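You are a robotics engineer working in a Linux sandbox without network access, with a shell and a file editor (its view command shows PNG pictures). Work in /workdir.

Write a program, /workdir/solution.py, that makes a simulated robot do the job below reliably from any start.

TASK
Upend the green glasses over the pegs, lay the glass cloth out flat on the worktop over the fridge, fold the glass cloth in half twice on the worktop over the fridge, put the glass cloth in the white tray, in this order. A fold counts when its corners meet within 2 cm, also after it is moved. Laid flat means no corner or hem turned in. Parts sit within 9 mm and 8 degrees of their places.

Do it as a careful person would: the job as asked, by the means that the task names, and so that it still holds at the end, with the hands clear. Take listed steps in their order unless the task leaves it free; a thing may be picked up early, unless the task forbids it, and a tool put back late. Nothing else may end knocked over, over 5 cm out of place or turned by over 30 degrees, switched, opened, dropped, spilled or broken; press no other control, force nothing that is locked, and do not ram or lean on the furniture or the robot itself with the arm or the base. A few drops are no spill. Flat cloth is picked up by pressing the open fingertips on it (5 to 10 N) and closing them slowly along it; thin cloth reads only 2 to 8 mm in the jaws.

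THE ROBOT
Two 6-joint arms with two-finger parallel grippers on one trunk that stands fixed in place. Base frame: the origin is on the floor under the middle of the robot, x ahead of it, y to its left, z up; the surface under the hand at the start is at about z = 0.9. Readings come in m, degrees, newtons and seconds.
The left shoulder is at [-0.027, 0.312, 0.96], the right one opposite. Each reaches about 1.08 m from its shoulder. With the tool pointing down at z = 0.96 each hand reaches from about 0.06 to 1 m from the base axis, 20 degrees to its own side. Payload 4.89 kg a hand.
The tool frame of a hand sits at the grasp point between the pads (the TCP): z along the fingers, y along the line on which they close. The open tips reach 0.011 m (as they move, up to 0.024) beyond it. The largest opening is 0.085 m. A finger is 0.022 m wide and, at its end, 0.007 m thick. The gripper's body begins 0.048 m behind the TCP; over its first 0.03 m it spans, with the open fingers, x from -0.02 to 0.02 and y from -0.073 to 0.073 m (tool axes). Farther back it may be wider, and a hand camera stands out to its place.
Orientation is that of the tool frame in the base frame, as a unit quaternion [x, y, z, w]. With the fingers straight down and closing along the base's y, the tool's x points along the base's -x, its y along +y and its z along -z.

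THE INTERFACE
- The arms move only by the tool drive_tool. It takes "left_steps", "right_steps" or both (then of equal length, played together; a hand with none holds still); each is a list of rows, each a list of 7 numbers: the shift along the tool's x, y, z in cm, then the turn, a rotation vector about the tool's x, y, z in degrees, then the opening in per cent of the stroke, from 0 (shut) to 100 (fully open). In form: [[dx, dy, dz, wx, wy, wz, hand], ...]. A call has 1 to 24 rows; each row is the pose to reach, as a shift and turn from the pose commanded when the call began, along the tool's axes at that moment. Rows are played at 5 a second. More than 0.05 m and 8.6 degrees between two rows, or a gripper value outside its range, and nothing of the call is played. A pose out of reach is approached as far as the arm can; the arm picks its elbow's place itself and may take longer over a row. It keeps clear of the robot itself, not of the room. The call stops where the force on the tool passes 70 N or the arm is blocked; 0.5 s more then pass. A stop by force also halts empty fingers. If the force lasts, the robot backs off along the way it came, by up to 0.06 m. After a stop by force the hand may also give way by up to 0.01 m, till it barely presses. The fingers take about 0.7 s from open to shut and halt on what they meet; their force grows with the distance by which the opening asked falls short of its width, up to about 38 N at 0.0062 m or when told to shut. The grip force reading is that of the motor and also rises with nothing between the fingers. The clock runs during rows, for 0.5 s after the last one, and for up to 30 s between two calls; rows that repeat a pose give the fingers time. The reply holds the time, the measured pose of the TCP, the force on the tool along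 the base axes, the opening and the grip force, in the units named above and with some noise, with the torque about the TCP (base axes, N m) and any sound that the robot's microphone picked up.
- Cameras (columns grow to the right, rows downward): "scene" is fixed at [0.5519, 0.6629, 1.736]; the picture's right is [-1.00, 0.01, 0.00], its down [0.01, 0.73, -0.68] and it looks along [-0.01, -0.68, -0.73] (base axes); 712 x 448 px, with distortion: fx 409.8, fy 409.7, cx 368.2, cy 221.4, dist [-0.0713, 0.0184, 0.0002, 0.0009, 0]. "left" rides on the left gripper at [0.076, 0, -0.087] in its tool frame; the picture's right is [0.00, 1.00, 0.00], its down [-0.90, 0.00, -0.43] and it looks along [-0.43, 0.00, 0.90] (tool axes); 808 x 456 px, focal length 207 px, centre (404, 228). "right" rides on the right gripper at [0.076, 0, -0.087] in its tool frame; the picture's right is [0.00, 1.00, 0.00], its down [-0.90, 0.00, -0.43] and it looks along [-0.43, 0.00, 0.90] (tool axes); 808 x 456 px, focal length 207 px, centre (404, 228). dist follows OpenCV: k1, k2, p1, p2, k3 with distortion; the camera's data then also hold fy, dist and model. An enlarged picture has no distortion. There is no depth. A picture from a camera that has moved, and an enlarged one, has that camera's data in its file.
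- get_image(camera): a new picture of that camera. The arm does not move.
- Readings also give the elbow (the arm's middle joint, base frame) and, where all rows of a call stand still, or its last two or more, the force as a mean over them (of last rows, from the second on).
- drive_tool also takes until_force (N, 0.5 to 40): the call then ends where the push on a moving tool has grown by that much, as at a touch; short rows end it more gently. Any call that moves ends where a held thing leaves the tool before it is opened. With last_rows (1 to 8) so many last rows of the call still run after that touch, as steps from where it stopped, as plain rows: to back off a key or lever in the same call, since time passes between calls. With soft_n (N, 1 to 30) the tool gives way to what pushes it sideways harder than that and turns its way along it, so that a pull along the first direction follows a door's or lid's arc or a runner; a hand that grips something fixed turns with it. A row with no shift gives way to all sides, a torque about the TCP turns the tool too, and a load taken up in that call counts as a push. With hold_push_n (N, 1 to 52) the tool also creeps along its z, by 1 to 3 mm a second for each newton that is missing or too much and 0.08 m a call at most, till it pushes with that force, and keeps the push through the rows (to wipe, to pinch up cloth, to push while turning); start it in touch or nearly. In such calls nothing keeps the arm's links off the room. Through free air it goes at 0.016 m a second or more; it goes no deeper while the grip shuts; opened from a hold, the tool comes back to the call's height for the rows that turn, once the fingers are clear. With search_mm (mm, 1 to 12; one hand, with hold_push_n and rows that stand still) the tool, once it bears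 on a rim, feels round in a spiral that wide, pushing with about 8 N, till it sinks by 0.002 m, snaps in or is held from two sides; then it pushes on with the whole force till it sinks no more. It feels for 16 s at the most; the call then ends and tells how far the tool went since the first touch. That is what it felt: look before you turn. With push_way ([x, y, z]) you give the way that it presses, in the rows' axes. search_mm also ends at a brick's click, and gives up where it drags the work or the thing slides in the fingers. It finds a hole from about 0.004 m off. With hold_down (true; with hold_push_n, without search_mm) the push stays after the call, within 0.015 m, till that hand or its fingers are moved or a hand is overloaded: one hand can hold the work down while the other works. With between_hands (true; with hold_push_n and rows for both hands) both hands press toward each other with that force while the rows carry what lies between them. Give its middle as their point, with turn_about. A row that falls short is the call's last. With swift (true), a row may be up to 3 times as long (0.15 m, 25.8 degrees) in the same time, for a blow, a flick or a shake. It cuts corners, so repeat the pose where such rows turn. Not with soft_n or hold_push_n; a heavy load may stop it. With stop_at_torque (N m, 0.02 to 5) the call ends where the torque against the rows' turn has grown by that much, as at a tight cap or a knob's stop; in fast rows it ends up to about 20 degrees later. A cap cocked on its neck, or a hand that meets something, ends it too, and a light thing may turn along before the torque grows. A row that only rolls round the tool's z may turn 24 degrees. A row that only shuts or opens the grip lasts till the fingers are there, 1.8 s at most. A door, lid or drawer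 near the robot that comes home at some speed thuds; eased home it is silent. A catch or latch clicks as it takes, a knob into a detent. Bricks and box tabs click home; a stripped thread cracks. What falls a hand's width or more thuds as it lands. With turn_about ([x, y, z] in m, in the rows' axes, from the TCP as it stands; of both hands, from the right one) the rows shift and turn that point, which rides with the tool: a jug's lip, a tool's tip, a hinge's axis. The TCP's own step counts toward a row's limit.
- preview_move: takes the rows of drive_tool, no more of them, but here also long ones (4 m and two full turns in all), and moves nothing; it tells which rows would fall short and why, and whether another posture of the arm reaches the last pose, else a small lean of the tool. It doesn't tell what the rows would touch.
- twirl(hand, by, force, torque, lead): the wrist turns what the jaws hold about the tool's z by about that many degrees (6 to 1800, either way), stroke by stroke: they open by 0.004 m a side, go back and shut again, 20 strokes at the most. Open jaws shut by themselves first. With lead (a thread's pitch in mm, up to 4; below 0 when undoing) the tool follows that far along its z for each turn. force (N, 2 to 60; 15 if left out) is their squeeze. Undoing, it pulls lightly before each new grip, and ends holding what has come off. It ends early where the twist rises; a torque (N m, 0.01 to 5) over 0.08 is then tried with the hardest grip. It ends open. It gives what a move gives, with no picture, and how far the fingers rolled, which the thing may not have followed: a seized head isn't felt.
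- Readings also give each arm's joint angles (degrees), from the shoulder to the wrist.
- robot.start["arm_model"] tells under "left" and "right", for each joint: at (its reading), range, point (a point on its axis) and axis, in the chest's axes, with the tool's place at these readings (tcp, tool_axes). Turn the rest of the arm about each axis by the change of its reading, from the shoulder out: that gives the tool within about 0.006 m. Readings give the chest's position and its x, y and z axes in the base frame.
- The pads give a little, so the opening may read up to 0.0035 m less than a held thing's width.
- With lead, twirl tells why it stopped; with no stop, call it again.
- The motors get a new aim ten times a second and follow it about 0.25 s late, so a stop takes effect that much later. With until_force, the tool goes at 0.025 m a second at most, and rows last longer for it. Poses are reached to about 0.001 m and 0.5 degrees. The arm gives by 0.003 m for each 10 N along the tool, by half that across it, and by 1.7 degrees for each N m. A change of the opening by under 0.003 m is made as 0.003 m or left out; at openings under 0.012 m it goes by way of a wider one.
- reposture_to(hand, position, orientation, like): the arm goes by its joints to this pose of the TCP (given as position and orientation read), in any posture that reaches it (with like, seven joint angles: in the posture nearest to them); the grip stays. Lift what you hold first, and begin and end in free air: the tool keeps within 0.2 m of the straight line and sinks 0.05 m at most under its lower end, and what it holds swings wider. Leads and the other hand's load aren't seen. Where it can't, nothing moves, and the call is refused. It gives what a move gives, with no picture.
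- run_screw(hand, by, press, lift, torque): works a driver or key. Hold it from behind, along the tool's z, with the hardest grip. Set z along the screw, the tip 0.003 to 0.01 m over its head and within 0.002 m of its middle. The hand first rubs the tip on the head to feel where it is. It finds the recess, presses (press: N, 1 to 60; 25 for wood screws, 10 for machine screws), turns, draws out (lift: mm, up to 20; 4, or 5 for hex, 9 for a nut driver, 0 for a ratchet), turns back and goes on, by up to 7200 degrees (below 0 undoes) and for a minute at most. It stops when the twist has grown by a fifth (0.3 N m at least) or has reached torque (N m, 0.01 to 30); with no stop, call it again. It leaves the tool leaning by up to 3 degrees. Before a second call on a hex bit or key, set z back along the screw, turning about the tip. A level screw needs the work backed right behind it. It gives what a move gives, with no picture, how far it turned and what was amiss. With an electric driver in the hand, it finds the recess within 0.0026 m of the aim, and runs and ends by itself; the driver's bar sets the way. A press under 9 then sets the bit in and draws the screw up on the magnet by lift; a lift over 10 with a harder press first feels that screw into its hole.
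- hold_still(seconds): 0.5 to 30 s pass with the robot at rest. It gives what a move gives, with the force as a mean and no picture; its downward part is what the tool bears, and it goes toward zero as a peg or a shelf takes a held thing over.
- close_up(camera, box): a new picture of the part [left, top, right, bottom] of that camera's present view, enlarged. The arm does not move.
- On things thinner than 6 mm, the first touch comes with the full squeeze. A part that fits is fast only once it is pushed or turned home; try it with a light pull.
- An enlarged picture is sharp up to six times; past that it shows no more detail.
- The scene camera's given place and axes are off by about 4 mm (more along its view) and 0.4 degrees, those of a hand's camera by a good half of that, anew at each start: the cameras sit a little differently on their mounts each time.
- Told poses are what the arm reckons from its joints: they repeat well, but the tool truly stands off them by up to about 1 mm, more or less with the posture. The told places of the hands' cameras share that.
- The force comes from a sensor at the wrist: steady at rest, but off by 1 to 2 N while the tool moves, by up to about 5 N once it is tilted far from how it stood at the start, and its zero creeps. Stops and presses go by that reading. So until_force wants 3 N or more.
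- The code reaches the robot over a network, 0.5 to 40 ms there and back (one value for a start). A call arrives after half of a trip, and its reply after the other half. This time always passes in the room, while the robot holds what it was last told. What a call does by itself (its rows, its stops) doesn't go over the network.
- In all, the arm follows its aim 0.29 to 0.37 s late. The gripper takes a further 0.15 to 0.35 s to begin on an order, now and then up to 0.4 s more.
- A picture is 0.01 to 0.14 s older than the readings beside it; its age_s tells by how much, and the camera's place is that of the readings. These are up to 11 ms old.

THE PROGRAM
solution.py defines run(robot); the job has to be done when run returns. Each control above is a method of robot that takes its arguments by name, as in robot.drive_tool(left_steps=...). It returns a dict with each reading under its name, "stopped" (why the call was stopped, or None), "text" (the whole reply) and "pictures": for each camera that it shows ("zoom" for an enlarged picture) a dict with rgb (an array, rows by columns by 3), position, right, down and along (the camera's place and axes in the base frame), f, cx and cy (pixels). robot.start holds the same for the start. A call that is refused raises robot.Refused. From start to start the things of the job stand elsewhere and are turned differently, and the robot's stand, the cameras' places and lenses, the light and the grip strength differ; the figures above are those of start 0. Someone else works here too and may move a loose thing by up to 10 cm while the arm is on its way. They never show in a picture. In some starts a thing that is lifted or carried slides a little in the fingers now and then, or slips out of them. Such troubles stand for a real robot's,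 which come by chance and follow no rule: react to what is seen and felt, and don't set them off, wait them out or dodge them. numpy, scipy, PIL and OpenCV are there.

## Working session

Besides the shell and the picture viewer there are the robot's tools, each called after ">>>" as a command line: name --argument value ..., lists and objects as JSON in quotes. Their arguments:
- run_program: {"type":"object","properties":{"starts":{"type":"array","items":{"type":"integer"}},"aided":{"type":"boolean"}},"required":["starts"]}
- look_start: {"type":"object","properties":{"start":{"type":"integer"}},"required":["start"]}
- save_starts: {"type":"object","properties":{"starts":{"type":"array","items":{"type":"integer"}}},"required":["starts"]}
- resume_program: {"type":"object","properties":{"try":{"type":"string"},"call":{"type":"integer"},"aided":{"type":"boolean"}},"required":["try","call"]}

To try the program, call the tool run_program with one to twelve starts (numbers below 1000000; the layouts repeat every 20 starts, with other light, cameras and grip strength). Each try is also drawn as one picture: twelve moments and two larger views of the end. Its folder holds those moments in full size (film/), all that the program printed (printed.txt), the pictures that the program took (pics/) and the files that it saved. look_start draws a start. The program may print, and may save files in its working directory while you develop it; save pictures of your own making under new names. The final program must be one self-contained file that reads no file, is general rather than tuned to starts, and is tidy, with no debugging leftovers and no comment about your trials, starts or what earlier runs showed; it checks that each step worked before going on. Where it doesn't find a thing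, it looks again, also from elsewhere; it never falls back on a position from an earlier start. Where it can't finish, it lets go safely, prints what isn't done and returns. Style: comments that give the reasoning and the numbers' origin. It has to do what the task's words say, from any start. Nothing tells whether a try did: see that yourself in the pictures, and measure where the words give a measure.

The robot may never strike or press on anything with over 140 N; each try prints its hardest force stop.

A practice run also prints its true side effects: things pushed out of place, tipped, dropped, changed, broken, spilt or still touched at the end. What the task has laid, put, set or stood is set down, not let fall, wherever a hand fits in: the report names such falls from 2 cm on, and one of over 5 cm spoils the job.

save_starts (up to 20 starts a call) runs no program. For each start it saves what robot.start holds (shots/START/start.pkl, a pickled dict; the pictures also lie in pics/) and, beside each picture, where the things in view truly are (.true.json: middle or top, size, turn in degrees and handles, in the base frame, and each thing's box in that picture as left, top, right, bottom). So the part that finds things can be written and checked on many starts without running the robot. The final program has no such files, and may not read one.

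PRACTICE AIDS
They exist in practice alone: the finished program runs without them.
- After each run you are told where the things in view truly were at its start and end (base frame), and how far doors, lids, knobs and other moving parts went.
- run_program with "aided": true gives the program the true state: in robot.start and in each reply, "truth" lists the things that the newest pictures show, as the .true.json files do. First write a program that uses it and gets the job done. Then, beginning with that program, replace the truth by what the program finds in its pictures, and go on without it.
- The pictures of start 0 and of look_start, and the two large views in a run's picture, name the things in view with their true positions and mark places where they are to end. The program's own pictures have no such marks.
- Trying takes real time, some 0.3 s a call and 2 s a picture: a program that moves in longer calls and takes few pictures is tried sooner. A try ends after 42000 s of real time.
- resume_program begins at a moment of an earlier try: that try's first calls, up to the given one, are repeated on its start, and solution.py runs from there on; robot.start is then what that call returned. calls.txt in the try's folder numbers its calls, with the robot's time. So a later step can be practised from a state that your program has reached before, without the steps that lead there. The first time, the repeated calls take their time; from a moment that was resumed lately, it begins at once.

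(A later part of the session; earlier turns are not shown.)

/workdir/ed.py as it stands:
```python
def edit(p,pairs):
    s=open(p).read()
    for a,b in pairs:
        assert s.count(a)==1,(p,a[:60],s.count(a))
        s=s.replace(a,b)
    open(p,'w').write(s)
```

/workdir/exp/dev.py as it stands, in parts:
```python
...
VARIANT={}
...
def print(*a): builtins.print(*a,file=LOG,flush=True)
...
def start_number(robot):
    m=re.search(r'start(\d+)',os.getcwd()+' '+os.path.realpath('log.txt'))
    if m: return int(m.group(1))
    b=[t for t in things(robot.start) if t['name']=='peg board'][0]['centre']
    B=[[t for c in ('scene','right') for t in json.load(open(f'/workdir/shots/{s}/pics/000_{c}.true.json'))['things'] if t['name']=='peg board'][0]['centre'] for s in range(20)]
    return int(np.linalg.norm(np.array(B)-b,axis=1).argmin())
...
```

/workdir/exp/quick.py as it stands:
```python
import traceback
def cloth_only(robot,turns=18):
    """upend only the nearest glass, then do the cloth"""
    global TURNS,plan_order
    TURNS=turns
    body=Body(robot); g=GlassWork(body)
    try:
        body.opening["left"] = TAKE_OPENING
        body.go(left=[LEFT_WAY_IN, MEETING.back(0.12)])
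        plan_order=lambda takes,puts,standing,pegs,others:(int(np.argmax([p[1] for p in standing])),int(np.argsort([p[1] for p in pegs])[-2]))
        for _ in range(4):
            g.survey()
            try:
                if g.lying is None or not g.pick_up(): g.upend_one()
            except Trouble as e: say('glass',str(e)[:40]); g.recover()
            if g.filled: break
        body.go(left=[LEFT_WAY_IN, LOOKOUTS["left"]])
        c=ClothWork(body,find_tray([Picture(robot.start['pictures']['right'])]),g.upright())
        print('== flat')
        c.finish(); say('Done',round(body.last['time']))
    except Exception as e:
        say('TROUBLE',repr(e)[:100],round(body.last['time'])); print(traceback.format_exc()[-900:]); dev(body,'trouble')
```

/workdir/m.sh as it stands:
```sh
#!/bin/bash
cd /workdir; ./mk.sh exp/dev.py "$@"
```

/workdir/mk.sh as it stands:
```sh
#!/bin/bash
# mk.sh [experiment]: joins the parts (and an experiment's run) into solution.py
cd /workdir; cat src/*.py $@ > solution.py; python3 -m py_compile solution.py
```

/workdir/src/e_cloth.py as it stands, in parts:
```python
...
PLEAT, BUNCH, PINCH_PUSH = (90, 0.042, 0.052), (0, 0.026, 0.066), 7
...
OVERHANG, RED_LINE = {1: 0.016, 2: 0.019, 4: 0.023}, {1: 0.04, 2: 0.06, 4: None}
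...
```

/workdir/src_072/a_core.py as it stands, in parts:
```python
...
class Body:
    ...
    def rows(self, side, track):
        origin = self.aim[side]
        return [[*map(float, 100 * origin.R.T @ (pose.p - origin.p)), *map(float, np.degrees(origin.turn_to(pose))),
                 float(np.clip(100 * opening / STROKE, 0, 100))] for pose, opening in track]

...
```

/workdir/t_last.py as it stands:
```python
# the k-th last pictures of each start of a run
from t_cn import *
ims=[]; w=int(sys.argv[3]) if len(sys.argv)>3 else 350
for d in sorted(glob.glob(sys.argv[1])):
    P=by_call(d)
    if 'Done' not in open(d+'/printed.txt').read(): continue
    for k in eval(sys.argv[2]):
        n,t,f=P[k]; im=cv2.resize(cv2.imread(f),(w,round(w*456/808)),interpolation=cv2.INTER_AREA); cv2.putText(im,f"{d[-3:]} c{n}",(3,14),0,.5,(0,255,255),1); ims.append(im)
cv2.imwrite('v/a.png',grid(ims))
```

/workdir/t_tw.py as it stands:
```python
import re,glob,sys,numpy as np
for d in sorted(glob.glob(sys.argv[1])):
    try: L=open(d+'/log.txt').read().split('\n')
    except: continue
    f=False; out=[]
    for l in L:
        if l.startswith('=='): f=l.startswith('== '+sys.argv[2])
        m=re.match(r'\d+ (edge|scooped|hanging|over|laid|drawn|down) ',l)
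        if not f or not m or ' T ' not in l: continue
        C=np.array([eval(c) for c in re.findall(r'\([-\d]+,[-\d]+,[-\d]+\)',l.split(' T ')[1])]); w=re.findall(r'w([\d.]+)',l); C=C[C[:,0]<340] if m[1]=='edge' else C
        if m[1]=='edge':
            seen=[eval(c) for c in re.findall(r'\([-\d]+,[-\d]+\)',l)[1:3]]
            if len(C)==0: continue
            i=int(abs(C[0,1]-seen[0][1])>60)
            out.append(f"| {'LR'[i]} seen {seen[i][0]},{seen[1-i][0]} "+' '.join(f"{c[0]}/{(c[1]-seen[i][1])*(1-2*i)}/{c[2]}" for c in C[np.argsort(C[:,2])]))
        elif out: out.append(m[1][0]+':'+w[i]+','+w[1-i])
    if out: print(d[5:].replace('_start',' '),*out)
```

View /workdir/v/a.png

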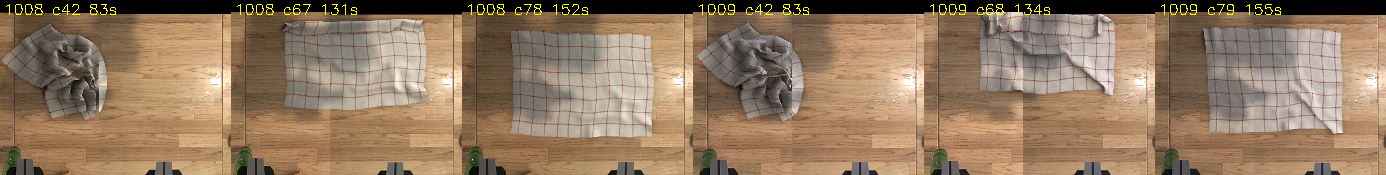

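```bash
cd /workdir
cat > exp/e50.py <<'E'
def run(robot):
    global PLEAT
    n=start_number(robot); VARIANT.update(pleat='across'); OVERHANG[4]=.03
    if n%2: PLEAT=(90,.037,.048)
    cloth_only(robot,18)
E
./m.sh exp/quick.py exp/e50.py
```

```text
(no output)
```

>>> run_program --starts '[1020,1021,1023,1025,1027,1028,1029,1031,1032,1034,1036,1038]' --aided true

```text
start 1020: the program ran to its end; ended at 378 s after 229 calls; force stops 0; side effects: none; picture: runs/075_start1020/film.png
truly, at the start (base frame, m): peg board middle [0.861, -0.254, 0.947], turned -72.0 degrees; green juice glass middle [0.638, -0.128, 0.97], turned -93.0 degrees; green juice glass middle [0.671, -0.285, 0.97], turned -112.0 degrees; green juice glass middle [0.689, -0.37, 0.97], turned -83.0 degrees; green juice glass middle [0.68, -0.442, 0.97], turned -90.0 degrees; green juice glass middle [0.675, -0.522, 0.97], turned -99.0 degrees; glass cloth middle [0.473, -0.271, 0.916], its own corners [[0.364, -0.347, 0.901], [0.594, -0.361, 0.903], [0.588, -0.199, 0.901], [0.357, -0.215, 0.901]], 28% lying open; worktop over the fridge top [0.57, 0.06, 0.9], turned -90.0 degrees; cloth tray top [0.454, -0.483, 0.904], turned -1.0 degrees; white tray middle [0.454, -0.483, 0.915], turned -1.0 degrees
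truly, at the end (base frame, m): peg board middle [0.861, -0.254, 0.947], turned -72.0 degrees; green juice glass middle [0.838, -0.186, 0.986], turned -86.0 degrees; green juice glass middle [0.671, -0.285, 0.97], turned -112.0 degrees; green juice glass middle [0.689, -0.37, 0.97], turned -83.0 degrees; green juice glass middle [0.68, -0.442, 0.97], turned -90.0 degrees; green juice glass middle [0.675, -0.522, 0.97], turned -99.0 degrees; glass cloth middle [0.45, -0.481, 0.909], its own corners [[0.337, -0.538, 0.906], [0.339, -0.537, 0.908], [0.336, -0.539, 0.912], [0.341, -0.536, 0.905]], 26% lying open; worktop over the fridge top [0.57, 0.06, 0.9], turned -90.0 degrees; cloth tray top [0.455, -0.483, 0.904], turned -1.0 degrees; white tray middle [0.455, -0.483, 0.915], turned -1.0 degrees
truly, parts that move: kitchen scale tare button slides from 0 (shut) to 2 (open) mm: -0 at the start, -0 to -0 on the way, -0 at the end; fridge wall switch turns from 0 (shut) to 14 (open) degrees: -0 at the start, -0 to -0 on the way, -0 at the end; kettle switch turns from 0 (shut) to 14 (open) degrees: 0 at the start, 0 to 0 on the way, 0 at the end
Done 378

start 1021: the program ran to its end; ended at 373 s after 218 calls; force stops 0; side effects: none; picture: runs/075_start1021/film.png
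truly, at the start (base frame, m): peg board middle [0.844, -0.355, 0.947], turned -86.0 degrees; green juice glass middle [0.727, -0.176, 0.97], turned -108.0 degrees; green juice glass middle [0.656, -0.282, 0.97], turned -66.0 degrees; green juice glass middle [0.716, -0.363, 0.97], turned -56.0 degrees; green juice glass middle [0.658, -0.448, 0.97], turned -85.0 degrees; green juice glass middle [0.699, -0.54, 0.97], turned -74.0 degrees; glass cloth middle [0.473, -0.271, 0.916], its own corners [[0.364, -0.347, 0.901], [0.594, -0.361, 0.903], [0.588, -0.199, 0.901], [0.357, -0.215, 0.901]], 28% lying open; worktop over the fridge top [0.57, 0.06, 0.9], turned -90.0 degrees; cloth tray top [0.477, -0.482, 0.904], turned 2.0 degrees; white tray middle [0.477, -0.482, 0.915], turned 2.0 degrees
truly, at the end (base frame, m): peg board middle [0.844, -0.355, 0.947], turned -86.0 degrees; green juice glass middle [0.836, -0.288, 0.986], turned -74.0 degrees; green juice glass middle [0.656, -0.282, 0.97], turned -66.0 degrees; green juice glass middle [0.716, -0.363, 0.97], turned -56.0 degrees; green juice glass middle [0.658, -0.448, 0.97], turned -85.0 degrees; green juice glass middle [0.699, -0.54, 0.97], turned -74.0 degrees; glass cloth middle [0.458, -0.486, 0.912], its own corners [[0.357, -0.544, 0.905], [0.357, -0.543, 0.907], [0.356, -0.547, 0.912], [0.363, -0.538, 0.906]], 24% lying open; worktop over the fridge top [0.57, 0.06, 0.9], turned -90.0 degrees; cloth tray top [0.477, -0.482, 0.904], turned 2.0 degrees; white tray middle [0.477, -0.482, 0.915], turned 2.0 degrees
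truly, parts that move: fridge wall switch turns from 0 (shut) to 14 (open) degrees: -0 at the start, -0 to -0 on the way, -0 at the end; kitchen scale tare button slides from 0 (shut) to 2 (open) mm: -0 at the start, -0 to -0 on the way, -0 at the end; kettle switch turns from 0 (shut) to 14 (open) degrees: 0 at the start, 0 to 0 on the way, 0 at the end
Done 373

start 1023: the program ran to its end; ended at 374 s after 228 calls; force stops 0; side effects: none; picture: runs/075_start1023/film.png
truly, at the start (base frame, m): peg board middle [0.872, -0.247, 0.947], turned -78.0 degrees; green juice glass middle [0.712, -0.091, 0.97], turned -89.0 degrees; green juice glass middle [0.641, -0.271, 0.97], turned -94.0 degrees; green juice glass middle [0.694, -0.336, 0.97], turned -87.0 degrees; green juice glass middle [0.719, -0.446, 0.97], turned -81.0 degrees; green juice glass middle [0.707, -0.532, 0.97], turned -79.0 degrees; glass cloth middle [0.473, -0.271, 0.916], its own corners [[0.364, -0.347, 0.901], [0.594, -0.36, 0.903], [0.588, -0.198, 0.901], [0.357, -0.215, 0.901]], 28% lying open; worktop over the fridge top [0.57, 0.06, 0.9], turned -90.0 degrees; cloth tray top [0.494, -0.49, 0.904], turned -1.0 degrees; white tray middle [0.494, -0.49, 0.915], turned -1.0 degrees
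truly, at the end (base frame, m): peg board middle [0.872, -0.247, 0.947], turned -78.0 degrees; green juice glass middle [0.862, -0.179, 0.986], turned -94.0 degrees; green juice glass middle [0.641, -0.271, 0.97], turned -93.0 degrees; green juice glass middle [0.694, -0.336, 0.97], turned -87.0 degrees; green juice glass middle [0.719, -0.446, 0.97], turned -81.0 degrees; green juice glass middle [0.707, -0.532, 0.97], turned -79.0 degrees; glass cloth middle [0.489, -0.491, 0.909], its own corners [[0.373, -0.543, 0.905], [0.38, -0.542, 0.908], [0.376, -0.542, 0.909], [0.377, -0.547, 0.905]], 26% lying open; worktop over the fridge top [0.57, 0.06, 0.9], turned -90.0 degrees; cloth tray top [0.494, -0.49, 0.904], turned -1.0 degrees; white tray middle [0.494, -0.49, 0.915], turned -1.0 degrees; small wine glass middle [0.62, 0.495, 0.976], turned -90.0 degrees
truly, parts that move: fridge wall switch turns from 0 (shut) to 14 (open) degrees: -0 at the start, -0 to -0 on the way, -0 at the end; kitchen scale tare button slides from 0 (shut) to 2 (open) mm: -0 at the start, -0 to -0 on the way, -0 at the end; kettle switch turns from 0 (shut) to 14 (open) degrees: 0 at the start, 0 to 0 on the way, 0 at the end
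Done 374

start 1025: the program ran to its end; ended at 385 s after 229 calls; force stops 0; side effects: none; picture: runs/075_start1025/film.png
truly, at the start (base frame, m): peg board middle [0.778, -0.285, 0.947], turned -85.0 degrees; green juice glass middle [0.666, -0.119, 0.97], turned -74.0 degrees; green juice glass middle [0.677, -0.292, 0.97], turned -89.0 degrees; green juice glass middle [0.66, -0.365, 0.97], turned -89.0 degrees; green juice glass middle [0.667, -0.444, 0.97], turned -97.0 degrees; green juice glass middle [0.699, -0.557, 0.97], turned -88.0 degrees; glass cloth middle [0.473, -0.271, 0.916], its own corners [[0.364, -0.347, 0.901], [0.594, -0.361, 0.903], [0.588, -0.199, 0.901], [0.357, -0.215, 0.901]], 28% lying open; worktop over the fridge top [0.57, 0.06, 0.9], turned -90.0 degrees; cloth tray top [0.481, -0.485, 0.904], turned 0.0 degrees; white tray middle [0.481, -0.485, 0.915], turned 0.0 degrees
truly, at the end (base frame, m): 
truly, parts that move: fridge wall switch turns from 0 (shut) to 14 (open) degrees: -0 at the start, -0 to -0 on the way, -0 at the end; kitchen scale tare button slides from 0 (shut) to 2 (open) mm: -0 at the start, -0 to -0 on the way, -0 at the end
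Done 385

start 1027: the program ran to its end; ended at 424 s after 257 calls; force stops 0; side effects: none; picture: runs/075_start1027/film.png
truly, at the start (base frame, m): peg board middle [0.789, -0.341, 0.947], turned -89.0 degrees; green juice glass middle [0.657, -0.084, 0.97], turned -127.0 degrees; green juice glass middle [0.692, -0.269, 0.97], turned -107.0 degrees; green juice glass middle [0.696, -0.351, 0.97], turned -88.0 degrees; green juice glass middle [0.704, -0.444, 0.97], turned -85.0 degrees; green juice glass middle [0.676, -0.528, 0.97], turned -77.0 degrees; glass cloth middle [0.473, -0.271, 0.916], its own corners [[0.364, -0.347, 0.901], [0.594, -0.361, 0.903], [0.588, -0.199, 0.901], [0.357, -0.215, 0.901]], 28% lying open; worktop over the fridge top [0.57, 0.06, 0.9], turned -90.0 degrees; cloth tray top [0.496, -0.486, 0.904], turned 0.0 degrees; white tray middle [0.496, -0.486, 0.915], turned 0.0 degrees
truly, at the end (base frame, m): peg board middle [0.789, -0.341, 0.947], turned -89.0 degrees; green juice glass middle [0.787, -0.275, 0.986], turned -53.0 degrees; green juice glass middle [0.692, -0.269, 0.97], turned -107.0 degrees; green juice glass middle [0.696, -0.351, 0.97], turned -88.0 degrees; green juice glass middle [0.704, -0.444, 0.97], turned -85.0 degrees; green juice glass middle [0.676, -0.528, 0.97], turned -77.0 degrees; glass cloth middle [0.477, -0.493, 0.909], its own corners [[0.367, -0.539, 0.926], [0.372, -0.551, 0.905], [0.367, -0.551, 0.91], [0.367, -0.54, 0.925]], 26% lying open; worktop over the fridge top [0.57, 0.06, 0.9], turned -90.0 degrees; cloth tray top [0.496, -0.486, 0.904], turned 0.0 degrees; white tray middle [0.496, -0.486, 0.915], turned 0.0 degrees; small wine glass middle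 [0.62, 0.495, 0.976], turned -90.0 degrees
truly, parts that move: fridge wall switch turns from 0 (shut) to 14 (open) degrees: -0 at the start, -0 to -0 on the way, -0 at the end; kitchen scale tare button slides from 0 (shut) to 2 (open) mm: -0 at the start, -0 to -0 on the way, -0 at the end; kettle switch turns from 0 (shut) to 14 (open) degrees: 0 at the start, 0 to 0 on the way, 0 at the end
   reversed
Done 424

start 1028: the program ran to its end; ended at 425 s after 261 calls; force stops 0; side effects: none; picture: runs/075_start1028/film.png
truly, at the start (base frame, m): peg board middle [0.878, -0.253, 0.947], turned -71.0 degrees; green juice glass middle [0.691, -0.169, 0.97], turned -112.0 degrees; green juice glass middle [0.734, -0.26, 0.97], turned -104.0 degrees; green juice glass middle [0.724, -0.355, 0.97], turned -76.0 degrees; green juice glass middle [0.701, -0.437, 0.97], turned -95.0 degrees; green juice glass middle [0.667, -0.529, 0.97], turned -84.0 degrees; glass cloth middle [0.473, -0.271, 0.916], its own corners [[0.364, -0.347, 0.901], [0.594, -0.36, 0.903], [0.588, -0.198, 0.901], [0.357, -0.215, 0.901]], 28% lying open; worktop over the fridge top [0.57, 0.06, 0.9], turned -90.0 degrees; cloth tray top [0.484, -0.485, 0.904], turned 3.0 degrees; white tray middle [0.484, -0.485, 0.915], turned 3.0 degrees
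truly, at the end (base frame, m): 
truly, parts that move: fridge wall switch turns from 0 (shut) to 14 (open) degrees: -0 at the start, -0 to -0 on the way, -0 at the end; kitchen scale tare button slides from 0 (shut) to 2 (open) mm: -0 at the start, -0 to -0 on the way, -0 at the end
Done 425

start 1029: the program ran to its end; ended at 387 s after 226 calls; force stops 0; side effects: none; picture: runs/075_start1029/film.png
truly, at the start (base frame, m): peg board middle [0.872, -0.307, 0.947], turned -106.0 degrees; green juice glass middle [0.566, -0.104, 0.97], turned -54.0 degrees; green juice glass middle [0.739, -0.254, 0.97], turned -87.0 degrees; green juice glass middle [0.713, -0.361, 0.97], turned -125.0 degrees; green juice glass middle [0.716, -0.437, 0.97], turned -89.0 degrees; green juice glass middle [0.696, -0.531, 0.97], turned -107.0 degrees; glass cloth middle [0.473, -0.271, 0.916], its own corners [[0.364, -0.347, 0.901], [0.594, -0.36, 0.903], [0.588, -0.198, 0.901], [0.357, -0.215, 0.901]], 28% lying open; worktop over the fridge top [0.57, 0.06, 0.9], turned -90.0 degrees; cloth tray top [0.48, -0.494, 0.904], turned 0.0 degrees; white tray middle [0.48, -0.494, 0.915], turned 0.0 degrees
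truly, at the end (base frame, m): peg board middle [0.872, -0.307, 0.947], turned -106.0 degrees; green juice glass middle [0.892, -0.242, 0.986], turned -126.0 degrees; green juice glass middle [0.739, -0.254, 0.97], turned -87.0 degrees; green juice glass middle [0.713, -0.361, 0.97], turned -125.0 degrees; green juice glass middle [0.716, -0.437, 0.97], turned -89.0 degrees; green juice glass middle [0.696, -0.531, 0.97], turned -107.0 degrees; glass cloth middle [0.477, -0.496, 0.909], its own corners [[0.362, -0.554, 0.905], [0.366, -0.55, 0.907], [0.362, -0.552, 0.909], [0.367, -0.557, 0.905]], 26% lying open; worktop over the fridge top [0.57, 0.06, 0.9], turned -90.0 degrees; cloth tray top [0.48, -0.494, 0.904], turned 0.0 degrees; white tray middle [0.48, -0.494, 0.915], turned 0.0 degrees
truly, parts that move: kitchen scale tare button slides from 0 (shut) to 2 (open) mm: -0 at the start, -0 to -0 on the way, -0 at the end; fridge wall switch turns from 0 (shut) to 14 (open) degrees: -0 at the start, -0 to -0 on the way, -0 at the end; kettle switch turns from 0 (shut) to 14 (open) degrees: 0 at the start, 0 to 0 on the way, 0 at the end
Done 387

start 1031: the program ran to its end; ended at 378 s after 228 calls; force stops 0; side effects: none; picture: runs/075_start1031/film.png
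truly, at the start (base frame, m): peg board middle [0.834, -0.344, 0.947], turned -92.0 degrees; green juice glass middle [0.662, -0.16, 0.97], turned -101.0 degrees; green juice glass middle [0.689, -0.271, 0.97], turned -104.0 degrees; green juice glass middle [0.657, -0.339, 0.97], turned -89.0 degrees; green juice glass middle [0.727, -0.347, 0.97], turned -86.0 degrees; green juice glass middle [0.73, -0.499, 0.97], turned -121.0 degrees; glass cloth middle [0.473, -0.271, 0.916], its own corners [[0.364, -0.347, 0.901], [0.594, -0.36, 0.903], [0.588, -0.198, 0.901], [0.357, -0.215, 0.901]], 28% lying open; worktop over the fridge top [0.57, 0.06, 0.9], turned -90.0 degrees; cloth tray top [0.491, -0.493, 0.904], turned -2.0 degrees; white tray middle [0.491, -0.493, 0.915], turned -2.0 degrees
truly, at the end (base frame, m): peg board middle [0.834, -0.344, 0.947], turned -92.0 degrees; green juice glass middle [0.838, -0.269, 0.986], turned -100.0 degrees; green juice glass middle [0.689, -0.271, 0.97], turned -104.0 degrees; green juice glass middle [0.657, -0.339, 0.97], turned -89.0 degrees; green juice glass middle [0.727, -0.347, 0.97], turned -86.0 degrees; green juice glass middle [0.73, -0.499, 0.97], turned -121.0 degrees; glass cloth middle [0.486, -0.491, 0.909], its own corners [[0.37, -0.541, 0.905], [0.377, -0.542, 0.908], [0.373, -0.544, 0.909], [0.374, -0.544, 0.905]], 26% lying open; worktop over the fridge top [0.57, 0.06, 0.9], turned -90.0 degrees; cloth tray top [0.489, -0.49, 0.904], turned -2.0 degrees; white tray middle [0.489, -0.49, 0.915], turned -2.0 degrees; small wine glass middle [0.62, 0.495, 0.976], turned -90.0 degrees
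truly, parts that move: kitchen scale tare button slides from 0 (shut) to 2 (open) mm: -0 at the start, -0 to -0 on the way, -0 at the end; fridge wall switch turns from 0 (shut) to 14 (open) degrees: -0 at the start, -0 to -0 on the way, -0 at the end; kettle switch turns from 0 (shut) to 14 (open) degrees: 0 at the start, 0 to 0 on the way, 0 at the end
Done 378

start 1032: the program ran to its end; ended at 438 s after 257 calls; force stops 0; side effects: none; picture: runs/075_start1032/film.png
truly, at the start (base frame, m): peg board middle [0.829, -0.344, 0.947], turned -73.0 degrees; green juice glass middle [0.687, -0.064, 0.97], turned -99.0 degrees; green juice glass middle [0.682, -0.258, 0.97], turned -96.0 degrees; green juice glass middle [0.675, -0.36, 0.97], turned -98.0 degrees; green juice glass middle [0.681, -0.441, 0.97], turned -104.0 degrees; green juice glass middle [0.697, -0.538, 0.97], turned -88.0 degrees; glass cloth middle [0.473, -0.271, 0.916], its own corners [[0.364, -0.347, 0.901], [0.594, -0.36, 0.903], [0.588, -0.198, 0.901], [0.357, -0.215, 0.901]], 28% lying open; worktop over the fridge top [0.57, 0.06, 0.9], turned -90.0 degrees; cloth tray top [0.49, -0.482, 0.904], turned -2.0 degrees; white tray middle [0.49, -0.482, 0.915], turned -2.0 degrees
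truly, at the end (base frame, m): peg board middle [0.829, -0.344, 0.947], turned -73.0 degrees; green juice glass middle [0.812, -0.276, 0.986], turned -75.0 degrees; green juice glass middle [0.682, -0.258, 0.97], turned -96.0 degrees; green juice glass middle [0.675, -0.36, 0.97], turned -98.0 degrees; green juice glass middle [0.681, -0.441, 0.97], turned -104.0 degrees; green juice glass middle [0.697, -0.538, 0.97], turned -88.0 degrees; glass cloth middle [0.464, -0.479, 0.911], its own corners [[0.363, -0.531, 0.913], [0.366, -0.536, 0.905], [0.364, -0.536, 0.908], [0.364, -0.53, 0.911]], 25% lying open; worktop over the fridge top [0.57, 0.06, 0.9], turned -90.0 degrees; cloth tray top [0.49, -0.482, 0.904], turned -2.0 degrees; white tray middle [0.49, -0.482, 0.915], turned -2.0 degrees; small wine glass middle [0.62, 0.495, 0.976], turned -90.0 degrees
truly, parts that move: fridge wall switch turns from 0 (shut) to 14 (open) degrees: -0 at the start, -0 to -0 on the way, -0 at the end; kitchen scale tare button slides from 0 (shut) to 2 (open) mm: -0 at the start, -0 to -0 on the way, -0 at the end; kettle lid turns from 0 (shut) to 82 (open) degrees: -0 at the start, -0 to -0 on the way, -0 at the end; kettle switch turns from 0 (shut) to 14 (open) degrees: 0 at the start, 0 to 0 on the way, 0 at the end
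Done 438

start 1034: the program ran to its end; ended at 377 s after 224 calls; force stops 0; side effects: none; picture: runs/075_start1034/film.png
truly, at the start (base frame, m): peg board middle [0.769, -0.394, 0.947], turned -92.0 degrees; green juice glass middle [0.618, -0.175, 0.97], turned -90.0 degrees; green juice glass middle [0.683, -0.269, 0.97], turned -84.0 degrees; green juice glass middle [0.673, -0.343, 0.97], turned -80.0 degrees; green juice glass middle [0.681, -0.437, 0.97], turned -91.0 degrees; green juice glass middle [0.675, -0.551, 0.97], turned -102.0 degrees; glass cloth middle [0.473, -0.271, 0.916], its own corners [[0.364, -0.347, 0.901], [0.594, -0.36, 0.903], [0.588, -0.198, 0.901], [0.357, -0.215, 0.901]], 28% lying open; worktop over the fridge top [0.57, 0.06, 0.9], turned -90.0 degrees; cloth tray top [0.491, -0.488, 0.904], turned 3.0 degrees; white tray middle [0.491, -0.488, 0.915], turned 3.0 degrees
truly, at the end (base frame, m): 
truly, parts that move: kitchen scale tare button slides from 0 (shut) to 2 (open) mm: -0 at the start, -0 to -0 on the way, -0 at the end
Done 377

start 1036: the program ran to its end; ended at 376 s after 227 calls; force stops 0; side effects: none; picture: runs/075_start1036/film.png
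truly, at the start (base frame, m): peg board middle [0.807, -0.375, 0.947], turned -86.0 degrees; green juice glass middle [0.65, -0.182, 0.97], turned -96.0 degrees; green juice glass middle [0.664, -0.256, 0.97], turned -93.0 degrees; green juice glass middle [0.689, -0.348, 0.97], turned -69.0 degrees; green juice glass middle [0.679, -0.447, 0.97], turned -98.0 degrees; green juice glass middle [0.675, -0.534, 0.97], turned -64.0 degrees; glass cloth middle [0.473, -0.271, 0.916], its own corners [[0.364, -0.347, 0.901], [0.594, -0.361, 0.903], [0.588, -0.199, 0.901], [0.357, -0.215, 0.901]], 28% lying open; worktop over the fridge top [0.57, 0.06, 0.9], turned -90.0 degrees; cloth tray top [0.448, -0.496, 0.904], turned 0.0 degrees; white tray middle [0.448, -0.496, 0.915], turned 0.0 degrees
truly, at the end (base frame, m): peg board middle [0.807, -0.375, 0.947], turned -86.0 degrees; green juice glass middle [0.798, -0.308, 0.986], turned -154.0 degrees; green juice glass middle [0.664, -0.256, 0.97], turned -93.0 degrees; green juice glass middle [0.689, -0.348, 0.97], turned -69.0 degrees; green juice glass middle [0.679, -0.447, 0.97], turned -98.0 degrees; green juice glass middle [0.675, -0.534, 0.97], turned -64.0 degrees; glass cloth middle [0.444, -0.496, 0.909], its own corners [[0.329, -0.552, 0.905], [0.337, -0.552, 0.908], [0.332, -0.553, 0.91], [0.333, -0.555, 0.905]], 26% lying open; worktop over the fridge top [0.57, 0.06, 0.9], turned -90.0 degrees; cloth tray top [0.448, -0.496, 0.904], turned 0.0 degrees; white tray middle [0.448, -0.496, 0.915], turned 0.0 degrees; small wine glass middle [0.62, 0.495, 0.976], turned -90.0 degrees
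truly, parts that move: kitchen scale tare button slides from 0 (shut) to 2 (open) mm: -0 at the start, -0 to -0 on the way, -0 at the end; fridge wall switch turns from 0 (shut) to 14 (open) degrees: -0 at the start, -0 to -0 on the way, -0 at the end; kettle switch turns from 0 (shut) to 14 (open) degrees: 0 at the start, 0 to 0 on the way, 0 at the end
Done 376

start 1038: the program ran to its end; ended at 364 s after 227 calls; force stops 0; side effects: none; picture: runs/075_start1038/film.png
truly, at the start (base frame, m): peg board middle [0.769, -0.329, 0.947], turned -91.0 degrees; green juice glass middle [0.58, -0.124, 0.97], turned -59.0 degrees; green juice glass middle [0.683, -0.271, 0.97], turned -103.0 degrees; green juice glass middle [0.687, -0.349, 0.97], turned -93.0 degrees; green juice glass middle [0.677, -0.435, 0.97], turned -100.0 degrees; green juice glass middle [0.681, -0.549, 0.97], turned -73.0 degrees; glass cloth middle [0.473, -0.271, 0.916], its own corners [[0.364, -0.347, 0.901], [0.594, -0.361, 0.903], [0.588, -0.199, 0.901], [0.357, -0.215, 0.901]], 28% lying open; worktop over the fridge top [0.57, 0.06, 0.9], turned -90.0 degrees; cloth tray top [0.482, -0.49, 0.904], turned 2.0 degrees; white tray middle [0.482, -0.49, 0.915], turned 2.0 degrees
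truly, at the end (base frame, m): peg board middle [0.769, -0.329, 0.947], turned -91.0 degrees; green juice glass middle [0.765, -0.261, 0.986], turned -120.0 degrees; green juice glass middle [0.683, -0.271, 0.97], turned -103.0 degrees; green juice glass middle [0.687, -0.349, 0.97], turned -93.0 degrees; green juice glass middle [0.677, -0.435, 0.97], turned -100.0 degrees; green juice glass middle [0.681, -0.549, 0.97], turned -73.0 degrees; glass cloth middle [0.468, -0.489, 0.909], its own corners [[0.357, -0.553, 0.905], [0.36, -0.547, 0.911], [0.36, -0.548, 0.913], [0.361, -0.553, 0.905]], 26% lying open; worktop over the fridge top [0.57, 0.06, 0.9], turned -90.0 degrees; cloth tray top [0.481, -0.488, 0.904], turned 2.0 degrees; white tray middle [0.481, -0.488, 0.915], turned 2.0 degrees; small wine glass middle [0.62, 0.495, 0.976], turned -90.0 degrees
truly, parts that move: kitchen scale tare button slides from 0 (shut) to 2 (open) mm: -0 at the start, -0 to -0 on the way, -0 at the end; fridge wall switch turns from 0 (shut) to 14 (open) degrees: -0 at the start, -0 to -0 on the way, -0 at the end; kettle switch turns from 0 (shut) to 14 (open) degrees: 0 at the start, 0 to 0 on the way, 0 at the end
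Done 364
```

```bash
cd /workdir
cat > t_st.py <<'E'
import re,glob,sys,numpy as np
def C(l): return np.array([eval(c) for c in re.findall(r'\([-\d]+,[-\d]+,[-\d]+\)',l.split(' T ')[1])])
for d in sorted(glob.glob(f'runs/{int(sys.argv[1]):03d}_*')):
    L=open(d+'/log.txt').read().split('\n'); L=L[L.index('== flat'):]; out=[]; st='flat'; S=[]
    for i,l in enumerate(L):
        if l.startswith('== '):
            if l[3:]!=st:
                p=[m for m in L[:i] if ' survey ' in m and ' T ' in m][-1]
                out.append('|'+l[3:].replace('fold','f')+' '+re.sub(r'.*\) ','',p))
            st=l[3:]
        if st=='flat':
            if l.startswith('   S '): out.append(l.split()[1][1:])
            if 'pinched' in l and 'w5' not in l and 'w4' not in l: out.append('/'.join(re.findall(r'w([\d.]+)',l)))
            if 'span' in l: out.append('s'+l.split()[1][2:])
        if 'reversed' in l or 'mishap' in l: out.append(l.strip()[:30])
        if ' scooped ' in l or ' hanging ' in l: out.append('/'.join(re.findall(r'w([\d.]+)',l)))
        if l.startswith('   tray'): t=eval(l.split()[1])
        if ' end ' in l and ' T ' in l: out.append('|end '+re.sub(r'.*\) ','',l)+f' at {C(l)[:,0].min()-t[0]},{C(l)[:,1].mean()-t[1]:.0f}')
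    print(d[14:],*out[1:])
E
python t_st.py 75; python t_tw.py 'runs/075_*' tray | cut -c5-100
```

```text
1020 .438 3.2/2.3 s37 .846 .958 .96 .966 |f1 D 539 533 1.6/1.6 |f2 G 6 8 all 441 2.9/2.9 |tray G 5 6 all 11 5.2/4.0 4.0/4.0 |end G 5 5 all 9 at -115,-58
1021 .416 2.8/2.8 s388 .863 .967 .969 |f1 D 538 533 2.0/1.7 |f2 G 9 4 all 439 2.8/2.8 |tray G 9 1 all 11 5.9/4.8 3.9/3.9 |end G 9 6 all 13 at -115,-60
1023 .438 2.7/2.7 s375 .85 .975 .962 .959 |f1 D 537 535 2.0/1.5 |f2 G 10 7 all 445 3.5/2.7 |tray G 9 5 all 9 7.5/5.3 4.7/4.0 |end G 6 4 all 8 at -123,-56
1020 | R seen 268,268 276/-11/-4 273/-6/-3 273/-7/0 270/-3/4 s:4.0,5.2 h:4.0,4.0 o:4.0,4.0 l:4.0
1021 | R seen 268,268 271/-10/-10 274/-18/-10 270/-10/-8 269/-9/-6 s:4.8,5.9 h:3.9,3.9 o:3.9,3.9
1023 | R seen 268,268 267/-7/-12 273/-4/-8 272/-7/-5 269/-5/-3 s:5.3,7.5 h:4.0,4.7 o:4.0,4.7 l:4
1027 | R seen 268,268 289/-6/0 281/0/1 271/-4/2 271/-7/4 s:4.3,5.1 h:4.1,4.1 o:4.1,4.1 l:4.1,4.1
1029 | R seen 268,268 274/-3/-4 279/-3/-4 276/-7/-1 271/-3/1 s:4.8,5.5 h:4.0,4.8 o:4.0,4.8 l:4.0
1031 | R seen 268,268 270/-9/-16 272/-7/-16 272/-9/-5 268/-6/-3 s:6.3,5.9 h:3.8,3.8 o:3.8,3.8 l:
1032 | R seen 268,268 269/-5/-18 269/-2/-16 275/3/-13 281/0/-12 s:7.3,12.1 h:5.9,10.3 o:5.5,10.3
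1036 | R seen 268,268 270/-7/-9 274/-7/-8 273/-8/-4 269/-4/-3 s:4.9,7.6 h:4.2,4.9 o:4.2,4.9 l:4.
1038 | R seen 268,268 271/-5/-20 274/-8/-20 272/-11/-15 269/-9/-12 s:6.1,4.1 h:6.1,3.5 o:6.1,3.5Traceback (most recent call last):
  File "/workdir/t_st.py", line 8, in <module>
    p=[m for m in L[:i] if ' survey ' in m and ' T ' in m][-1]
      ~~~~~~~~~~~~~~~~~~~~~~~~~~~~~~~~~~~~~~~~~~~~~~~~~~~~^^^^
IndexError: list index out of range
```

```bash
cd /workdir && python - <<'E'
from ed import edit
edit('t_st.py',[("""if ' survey ' in m and ' T ' in m][-1]""","""if ' survey ' in m][-1]; p=p if ' T ' in p else ''""")])
E
python t_st.py 75 | tail -9; python t_last.py 'runs/075_*' "(-1,)" 233;  sed -n '/== flat/,$p' runs/075_start1025/log.txt | sed -n 2,4p | cut -c1-150
```

```text
1025 .424 2.9/2.9 s38 .856 .965 .964 .958 |f1  2.0/2.4 |f2  2.4/2.4 |tray  4.0/4.8 4.0/4.0
1027 .441 3.2/2.4 s386 .817 .97 reversed .953 .952 .963 .952 |f1 D 534 535 1.6/1.6 |f2 G 3 12 all 442 2.7/2.7 |tray G 5 9 all 19 5.1/4.3 4.1/4.1 |end G 1 7 all 25 at -127,-58
1028 .456 3.2/2.5 s36 .702 .818 2.5/6.1 s356 .831 .94 .952 .947 |f1  1.4/1.4 |f2  2.9/2.5 |tray  7.2/4.3 4.7/4.0
1029 .414 2.9/2.9 s379 .86 .951 .961 .955 |f1 D 540 535 2.4/1.5 |f2 G 8 9 all 447 3.3/3.3 |tray G 6 6 all 10 5.5/4.8 4.8/4.0 |end G 6 5 all 8 at -117,-60
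1031 .417 2.4/2.8 s376 .855 .958 .958 .955 |f1 D 540 534 2.1/2.1 |f2 G 8 8 all 444 2.8/2.4 |tray G 4 4 all 6 5.9/6.3 3.8/3.8 |end G 5 5 all 8 at -122,-56
1032 .447 3.3/2.4 s367 .812 .928 .93 .927 .943 .954 .951 |f1 D 538 533 2.0/2.4 |f2 G 4 6 all 435 2.4/2.4 |tray G 3 7 all 16 12.1/7.3 10.3/5.9 |end G 2 4 all 10 at -127,-52
1034 .424 6.4/2.4 s365 .86 .982 .992 .992 |f1  2.0/1.6 |f2  4.0/3.2 |tray  5.2/5.6 4.0/4.4
1036 .416 2.3/6.5 s367 .853 .959 .963 .961 |f1 D 539 534 1.9/1.5 |f2 G 5 7 all 443 3.0/2.7 |tray G 4 5 all 7 7.6/4.9 4.9/4.2 |end G 5 5 all 9 at -114,-56
1038 .444 2.3/2.3 s371 .848 .952 .954 .947 |f1 D 540 535 2.0/2.0 |f2 G 6 6 all 443 2.3/9.6 |tray G 5 2 all 6 4.1/6.1 3.5/6.1 |end G 4 2 all 10 at -122,-62
   S 0.246 (136,226,152,226) (592,-347)136S89
71 survey L(570,210,335)w0.0 R(560,-231,326)w0.0
   S 0.424 (171,267,193,265) (427,-303)84L95 (638,-137)158S75 (338,-154)-13S55
```

View /workdir/v/a.png

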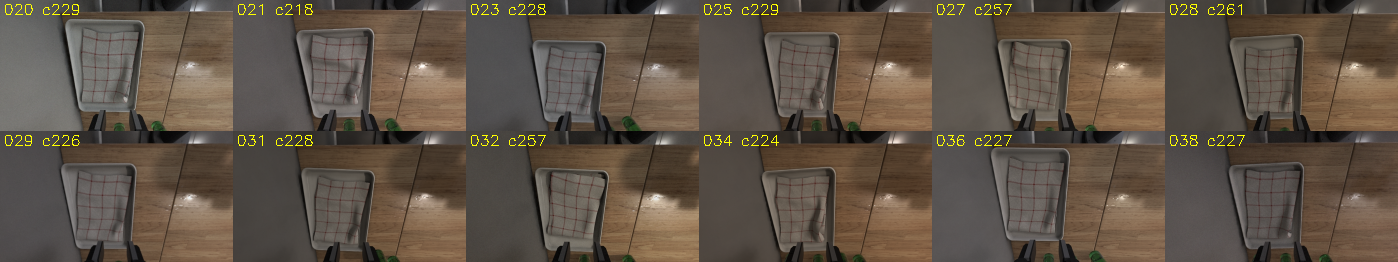

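```bash
cd /workdir && cat > t_ov.py <<'E'
# overshoot of each fold against what was measured
import re,glob,sys,numpy as np
def C(l): return np.array([eval(c) for c in re.findall(r'\([-\d]+,[-\d]+,[-\d]+\)',l.split(' T ')[1])],float)
def H(l): return np.array([eval(c) for c in re.findall(r'[LR](\([-\d]+,[-\d]+,[-\d]+\))',l)],float)
stage=sys.argv[1]; rows=[]
for d in sorted(sum([glob.glob(f'runs/{int(r):03d}_*') for r in sys.argv[2:]],[])):
    L=open(d+'/log.txt').read().split('\n')
    I=[i for i,l in enumerate(L) if l=='== '+stage]
    if not I: continue
    i=I[-1]; S=[l for l in L[:i] if l.startswith('   S ')][-1]; sides=eval(S.split()[2]); depth=(sides[1]+sides[3])/2
    g=lambda k,first=True: [l for l in L[i:j+4] if f' {k} ' in l and ' T ' in l][0 if first else -1]
    try:
        j=[k for k in range(i,len(L)) if ' released ' in L[k]][0]
        e=g('edge',False); c=C(e); near=np.flatnonzero(c[:,0]<400); far=np.flatnonzero(c[:,0]>=400); end=C(g('released')); ap=g('apex'); a=C(ap); h=H(ap); dr=C(g('drawn'))
    except IndexError: continue
    seen=np.array([eval(x) for x in re.findall(r'\([-\d]+,[-\d]+\)',e)[1:3]])
    if stage=='fold2':
        k=int(abs(c[near[0],1]-seen[0,1])>60); near=near[np.argsort(c[near,2])]; far=far[np.argsort(c[far,2])]
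        tab=np.hypot(*(a[near]-h[k])[:,[0,2]].T)
        ov=end[near,0].mean()-end[far,0].mean()
        print(d[5:].replace('_start',' '),'LR'[k],f"depth {depth:.0f} true {c[far,0].mean()-c[near,0].mean():.0f} seen {seen[:,0]} hem {c[near,0]} tab {tab.round()} z {h[k,2]:.0f} far-h {a[far,0].mean()-h[k,0]:.0f} | over {ov:.0f} side {end[near,1].mean()-end[far,1].mean():.0f} x {(end[[*far,*near[::-1]],0]-end[:,0].mean()).round()}".replace('. ',' ').replace('.]',']'))
        rows.append((ov,depth,tab.mean()+h[k,2]))
    else:
        near=near[np.argsort(-c[near,1])]; far=far[np.argsort(-c[far,1])]; tab=np.hypot(*(a[near]-h)[:,[0,2]].T); ov=end[near,0]-end[far,0]
        print(d[5:].replace('_start',' '),f"depth {depth:.0f} seen {seen[:,0]} hem {c[near,0]} tab {tab.round()} z {h[:,2]} | over {ov} side {end[near,1]-end[far,1]}".replace('. ',' ').replace('.]',']'))
        rows.append((ov.mean(),depth,tab.mean()+h[:,2].mean()))
R=np.array(rows); print(R.mean(0),R.std(0),np.corrcoef(R.T)[0])
E
python t_ov.py fold2 58 75; python t_ov.py fold1 75
```

```text
058 112 L depth 440 true 435 seen [278 273] hem [278 286] tab [22 17] z 220 far-h 192 | over 2 side -2 x [ 2 -3 -1  3]
058 113 L depth 440 true 436 seen [277 279] hem [279 281] tab [22 19] z 220 far-h 192 | over -0 side -4 x [-1  2 -1  1]
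058 114 L depth 436 true 436 seen [277 274] hem [278 281] tab [23 18] z 218 far-h 192 | over 0 side 0 x [-2  2 -2  2]
058 115 L depth 436 true 434 seen [277 276] hem [277 281] tab [25 19] z 219 far-h 189 | over 3 side -2 x [-4  0  0  2]
058 116 L depth 436 true 436 seen [277 278] hem [278 280] tab [24 21] z 218 far-h 190 | over 1 side -1 x [-2  1  0  1]
058 117 L depth 438 true 435 seen [278 277] hem [279 284] tab [20 17] z 220 far-h 193 | over 0 side -2 x [-2  2 -1  2]
058 118 R depth 436 true 422 seen [282 278] hem [281 284] tab [20 20] z 219 far-h 186 | over 14 side 12 x [-10  -4   6   8]
058 119 L depth 434 true 436 seen [274 276] hem [276 279] tab [28 23] z 214 far-h 190 | over -2 side -5 x [-0  3 -2 -0]
058 120 L depth 442 true 438 seen [282 275] hem [278 283] tab [22 17] z 225 far-h 188 | over 7 side 3 x [-6 -1  2  5]
058 122 R depth 440 true 426 seen [274 276] hem [275 279] tab [28 24] z 218 far-h 178 | over 14 side -4 x [-21   6   6   8]
058 123 L depth 436 true 437 seen [279 276] hem [279 283] tab [23 17] z 219 far-h 194 | over 2 side -2 x [-4  2 -2  4]
075 1020 L depth 440 true 438 seen [279 278] hem [279 283] tab [21 16] z 222 far-h 190 | over 2 side 4 x [-2  0 -0  2]
075 1021 L depth 438 true 438 seen [278 277] hem [280 280] tab [21 20] z 220 far-h 192 | over 3 side 4 x [-2 -0  2  2]
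075 1023 L depth 443 true 438 seen [279 277] hem [279 283] tab [18 15] z 223 far-h 192 | over 0 side -2 x [ 4 -4 -2  2]
075 1027 L depth 441 true 434 seen [279 283] hem [279 279] tab [22 21] z 222 far-h 184 | over 14 side -4 x [-11  -4   7   7]
075 1029 L depth 443 true 440 seen [280 279] hem [280 286] tab [20 16] z 225 far-h 191 | over 4 side -2 x [-5  1 -1  4]
075 1031 L depth 440 true 438 seen [277 275] hem [278 283] tab [21 18] z 219 far-h 192 | over -3 side 0 x [ 3  0 -3  0]
075 1032 L depth 435 true 432 seen [270 275] hem [274 274] tab [26 28] z 210 far-h 192 | over 12 side -6 x [-9 -3  5  6]
075 1036 L depth 438 true 438 seen [278 276] hem [279 282] tab [19 16] z 220 far-h 195 | over -0 side 0 x [-2  2 -2  1]
075 1038 L depth 434 true 435 seen [272 270] hem [277 277] tab [27 24] z 212 far-h 196 | over 0 side -4 x [-2  2  0  0]
[  3.575      438.325      240.10898907] [5.47557075 2.68921457 2.12468425] [1.         0.05437187 0.44913592]
075 1020 depth 307 seen [280 282] hem [285 285] tab [15 17] z [144 146] | over [-4  4] side [-6 -5]
075 1021 depth 308 seen [280 283] hem [286 286] tab [16 15] z [145 148] | over [-1  5] side [-3 -7]
075 1023 depth 307 seen [281 284] hem [286 285] tab [17  8] z [144 148] | over [ 0 -7] side [ -5 -10]
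075 1027 depth 308 seen [285 284] hem [286 283] tab [16 17] z [150 149] | over [3 5] side [-2 -9]
075 1029 depth 306 seen [280 284] hem [286 287] tab [17  7] z [144 148] | over [-4 -1] side [-7 -8]
075 1031 depth 306 seen [280 279] hem [286 284] tab [17 16] z [143 143] | over [-3 -6] side [-6 -6]
075 1032 depth 304 seen [276 278] hem [279 283] tab [23 20] z [139 141] | over [-3  2] side [-1 -7]
075 1036 depth 308 seen [280 282] hem [285 285] tab [15 14] z [145 147] | over [-4  0] side [-5 -6]
075 1038 depth 304 seen [277 276] hem [285 280] tab [21 22] z [140 139] | over [-1 -1] side [-5 -7]
[ -0.88888889 306.38888889 160.89988008] [2.51415744 1.32869564 2.19924623] [1.         0.34462426 0.89854053]
```

```bash
cd /workdir && K=500 python t_cn.py 75 "(1027,1028,1032)" "(1,2,3,4)" 2>/dev/null; for s in 1027 1032; do sed -n '/== flat/,$p' runs/075_start$s/log.txt | grep "pinched\|hang \|laid\|survey\|curl" | sed -n 4,9p | cut -c1-150; done
```

```text
107 pinched L(602,-124,1)w3.2 R(428,-273,2)w2.4 T 0.44 (420,-291,1) (626,-125,1) (637,-47,2) (361,-165,1) D 327 268
121 hang L(500,256,360)w2.7 R(500,-136,360)w2.4 T 0.1 (502,-154,350) (504,276,342) (502,322,130) (500,-113,83) D 524 467
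127 laid L(351,252,8)w2.7 R(351,-131,9)w2.4 T 0.83 (354,-149,0) (367,272,2) (566,327,1) (620,-111,1) D 521 459
136 survey L(570,210,337)w0.0 R(559,-230,326)w0.0 T 0.85 (362,-152,3) (373,268,2) (566,327,1) (620,-111,1) D 521 452
159 survey L(570,210,336)w0.0 R(560,-230,326)w0.0 T 1.0 (366,-168,12) (362,265,1) (675,281,1) (676,-160,1) D 545 528
   curl (-4,9,-3,-4)
106 pinched L(594,-118,3)w3.3 R(435,-257,2)w2.4 T 0.46 (419,-284,1) (618,-124,14) (643,-21,3) (363,-160,1) D 345 258
120 hang L(500,246,360)w3.3 R(500,-126,360)w2.4 T 0.09 (504,-154,346) (516,266,371) (507,307,118) (497,-125,92) D 514 481
127 laid L(351,245,8)w2.9 R(352,-126,8)w2.4 T 0.82 (365,-153,3) (367,266,20) (562,310,9) (616,-125,1) D 503 464
140 survey L(570,211,335)w0.0 R(561,-231,326)w0.0 T 0.85 (363,-149,2) (367,271,17) (563,311,8) (615,-125,1) D 502 468
161 survey L(568,210,332)w0.0 R(558,-230,322)w0.0 T 0.99 (355,-154,1) (382,274,1) (675,269,1) (668,-159,1) D 530 519
178 survey L(570,212,331)w0.0 R(559,-232,320)w0.0 T 0.97 (310,255,1) (737,261,1) (764,-24,1) (325,-52,1) D 533 517
```

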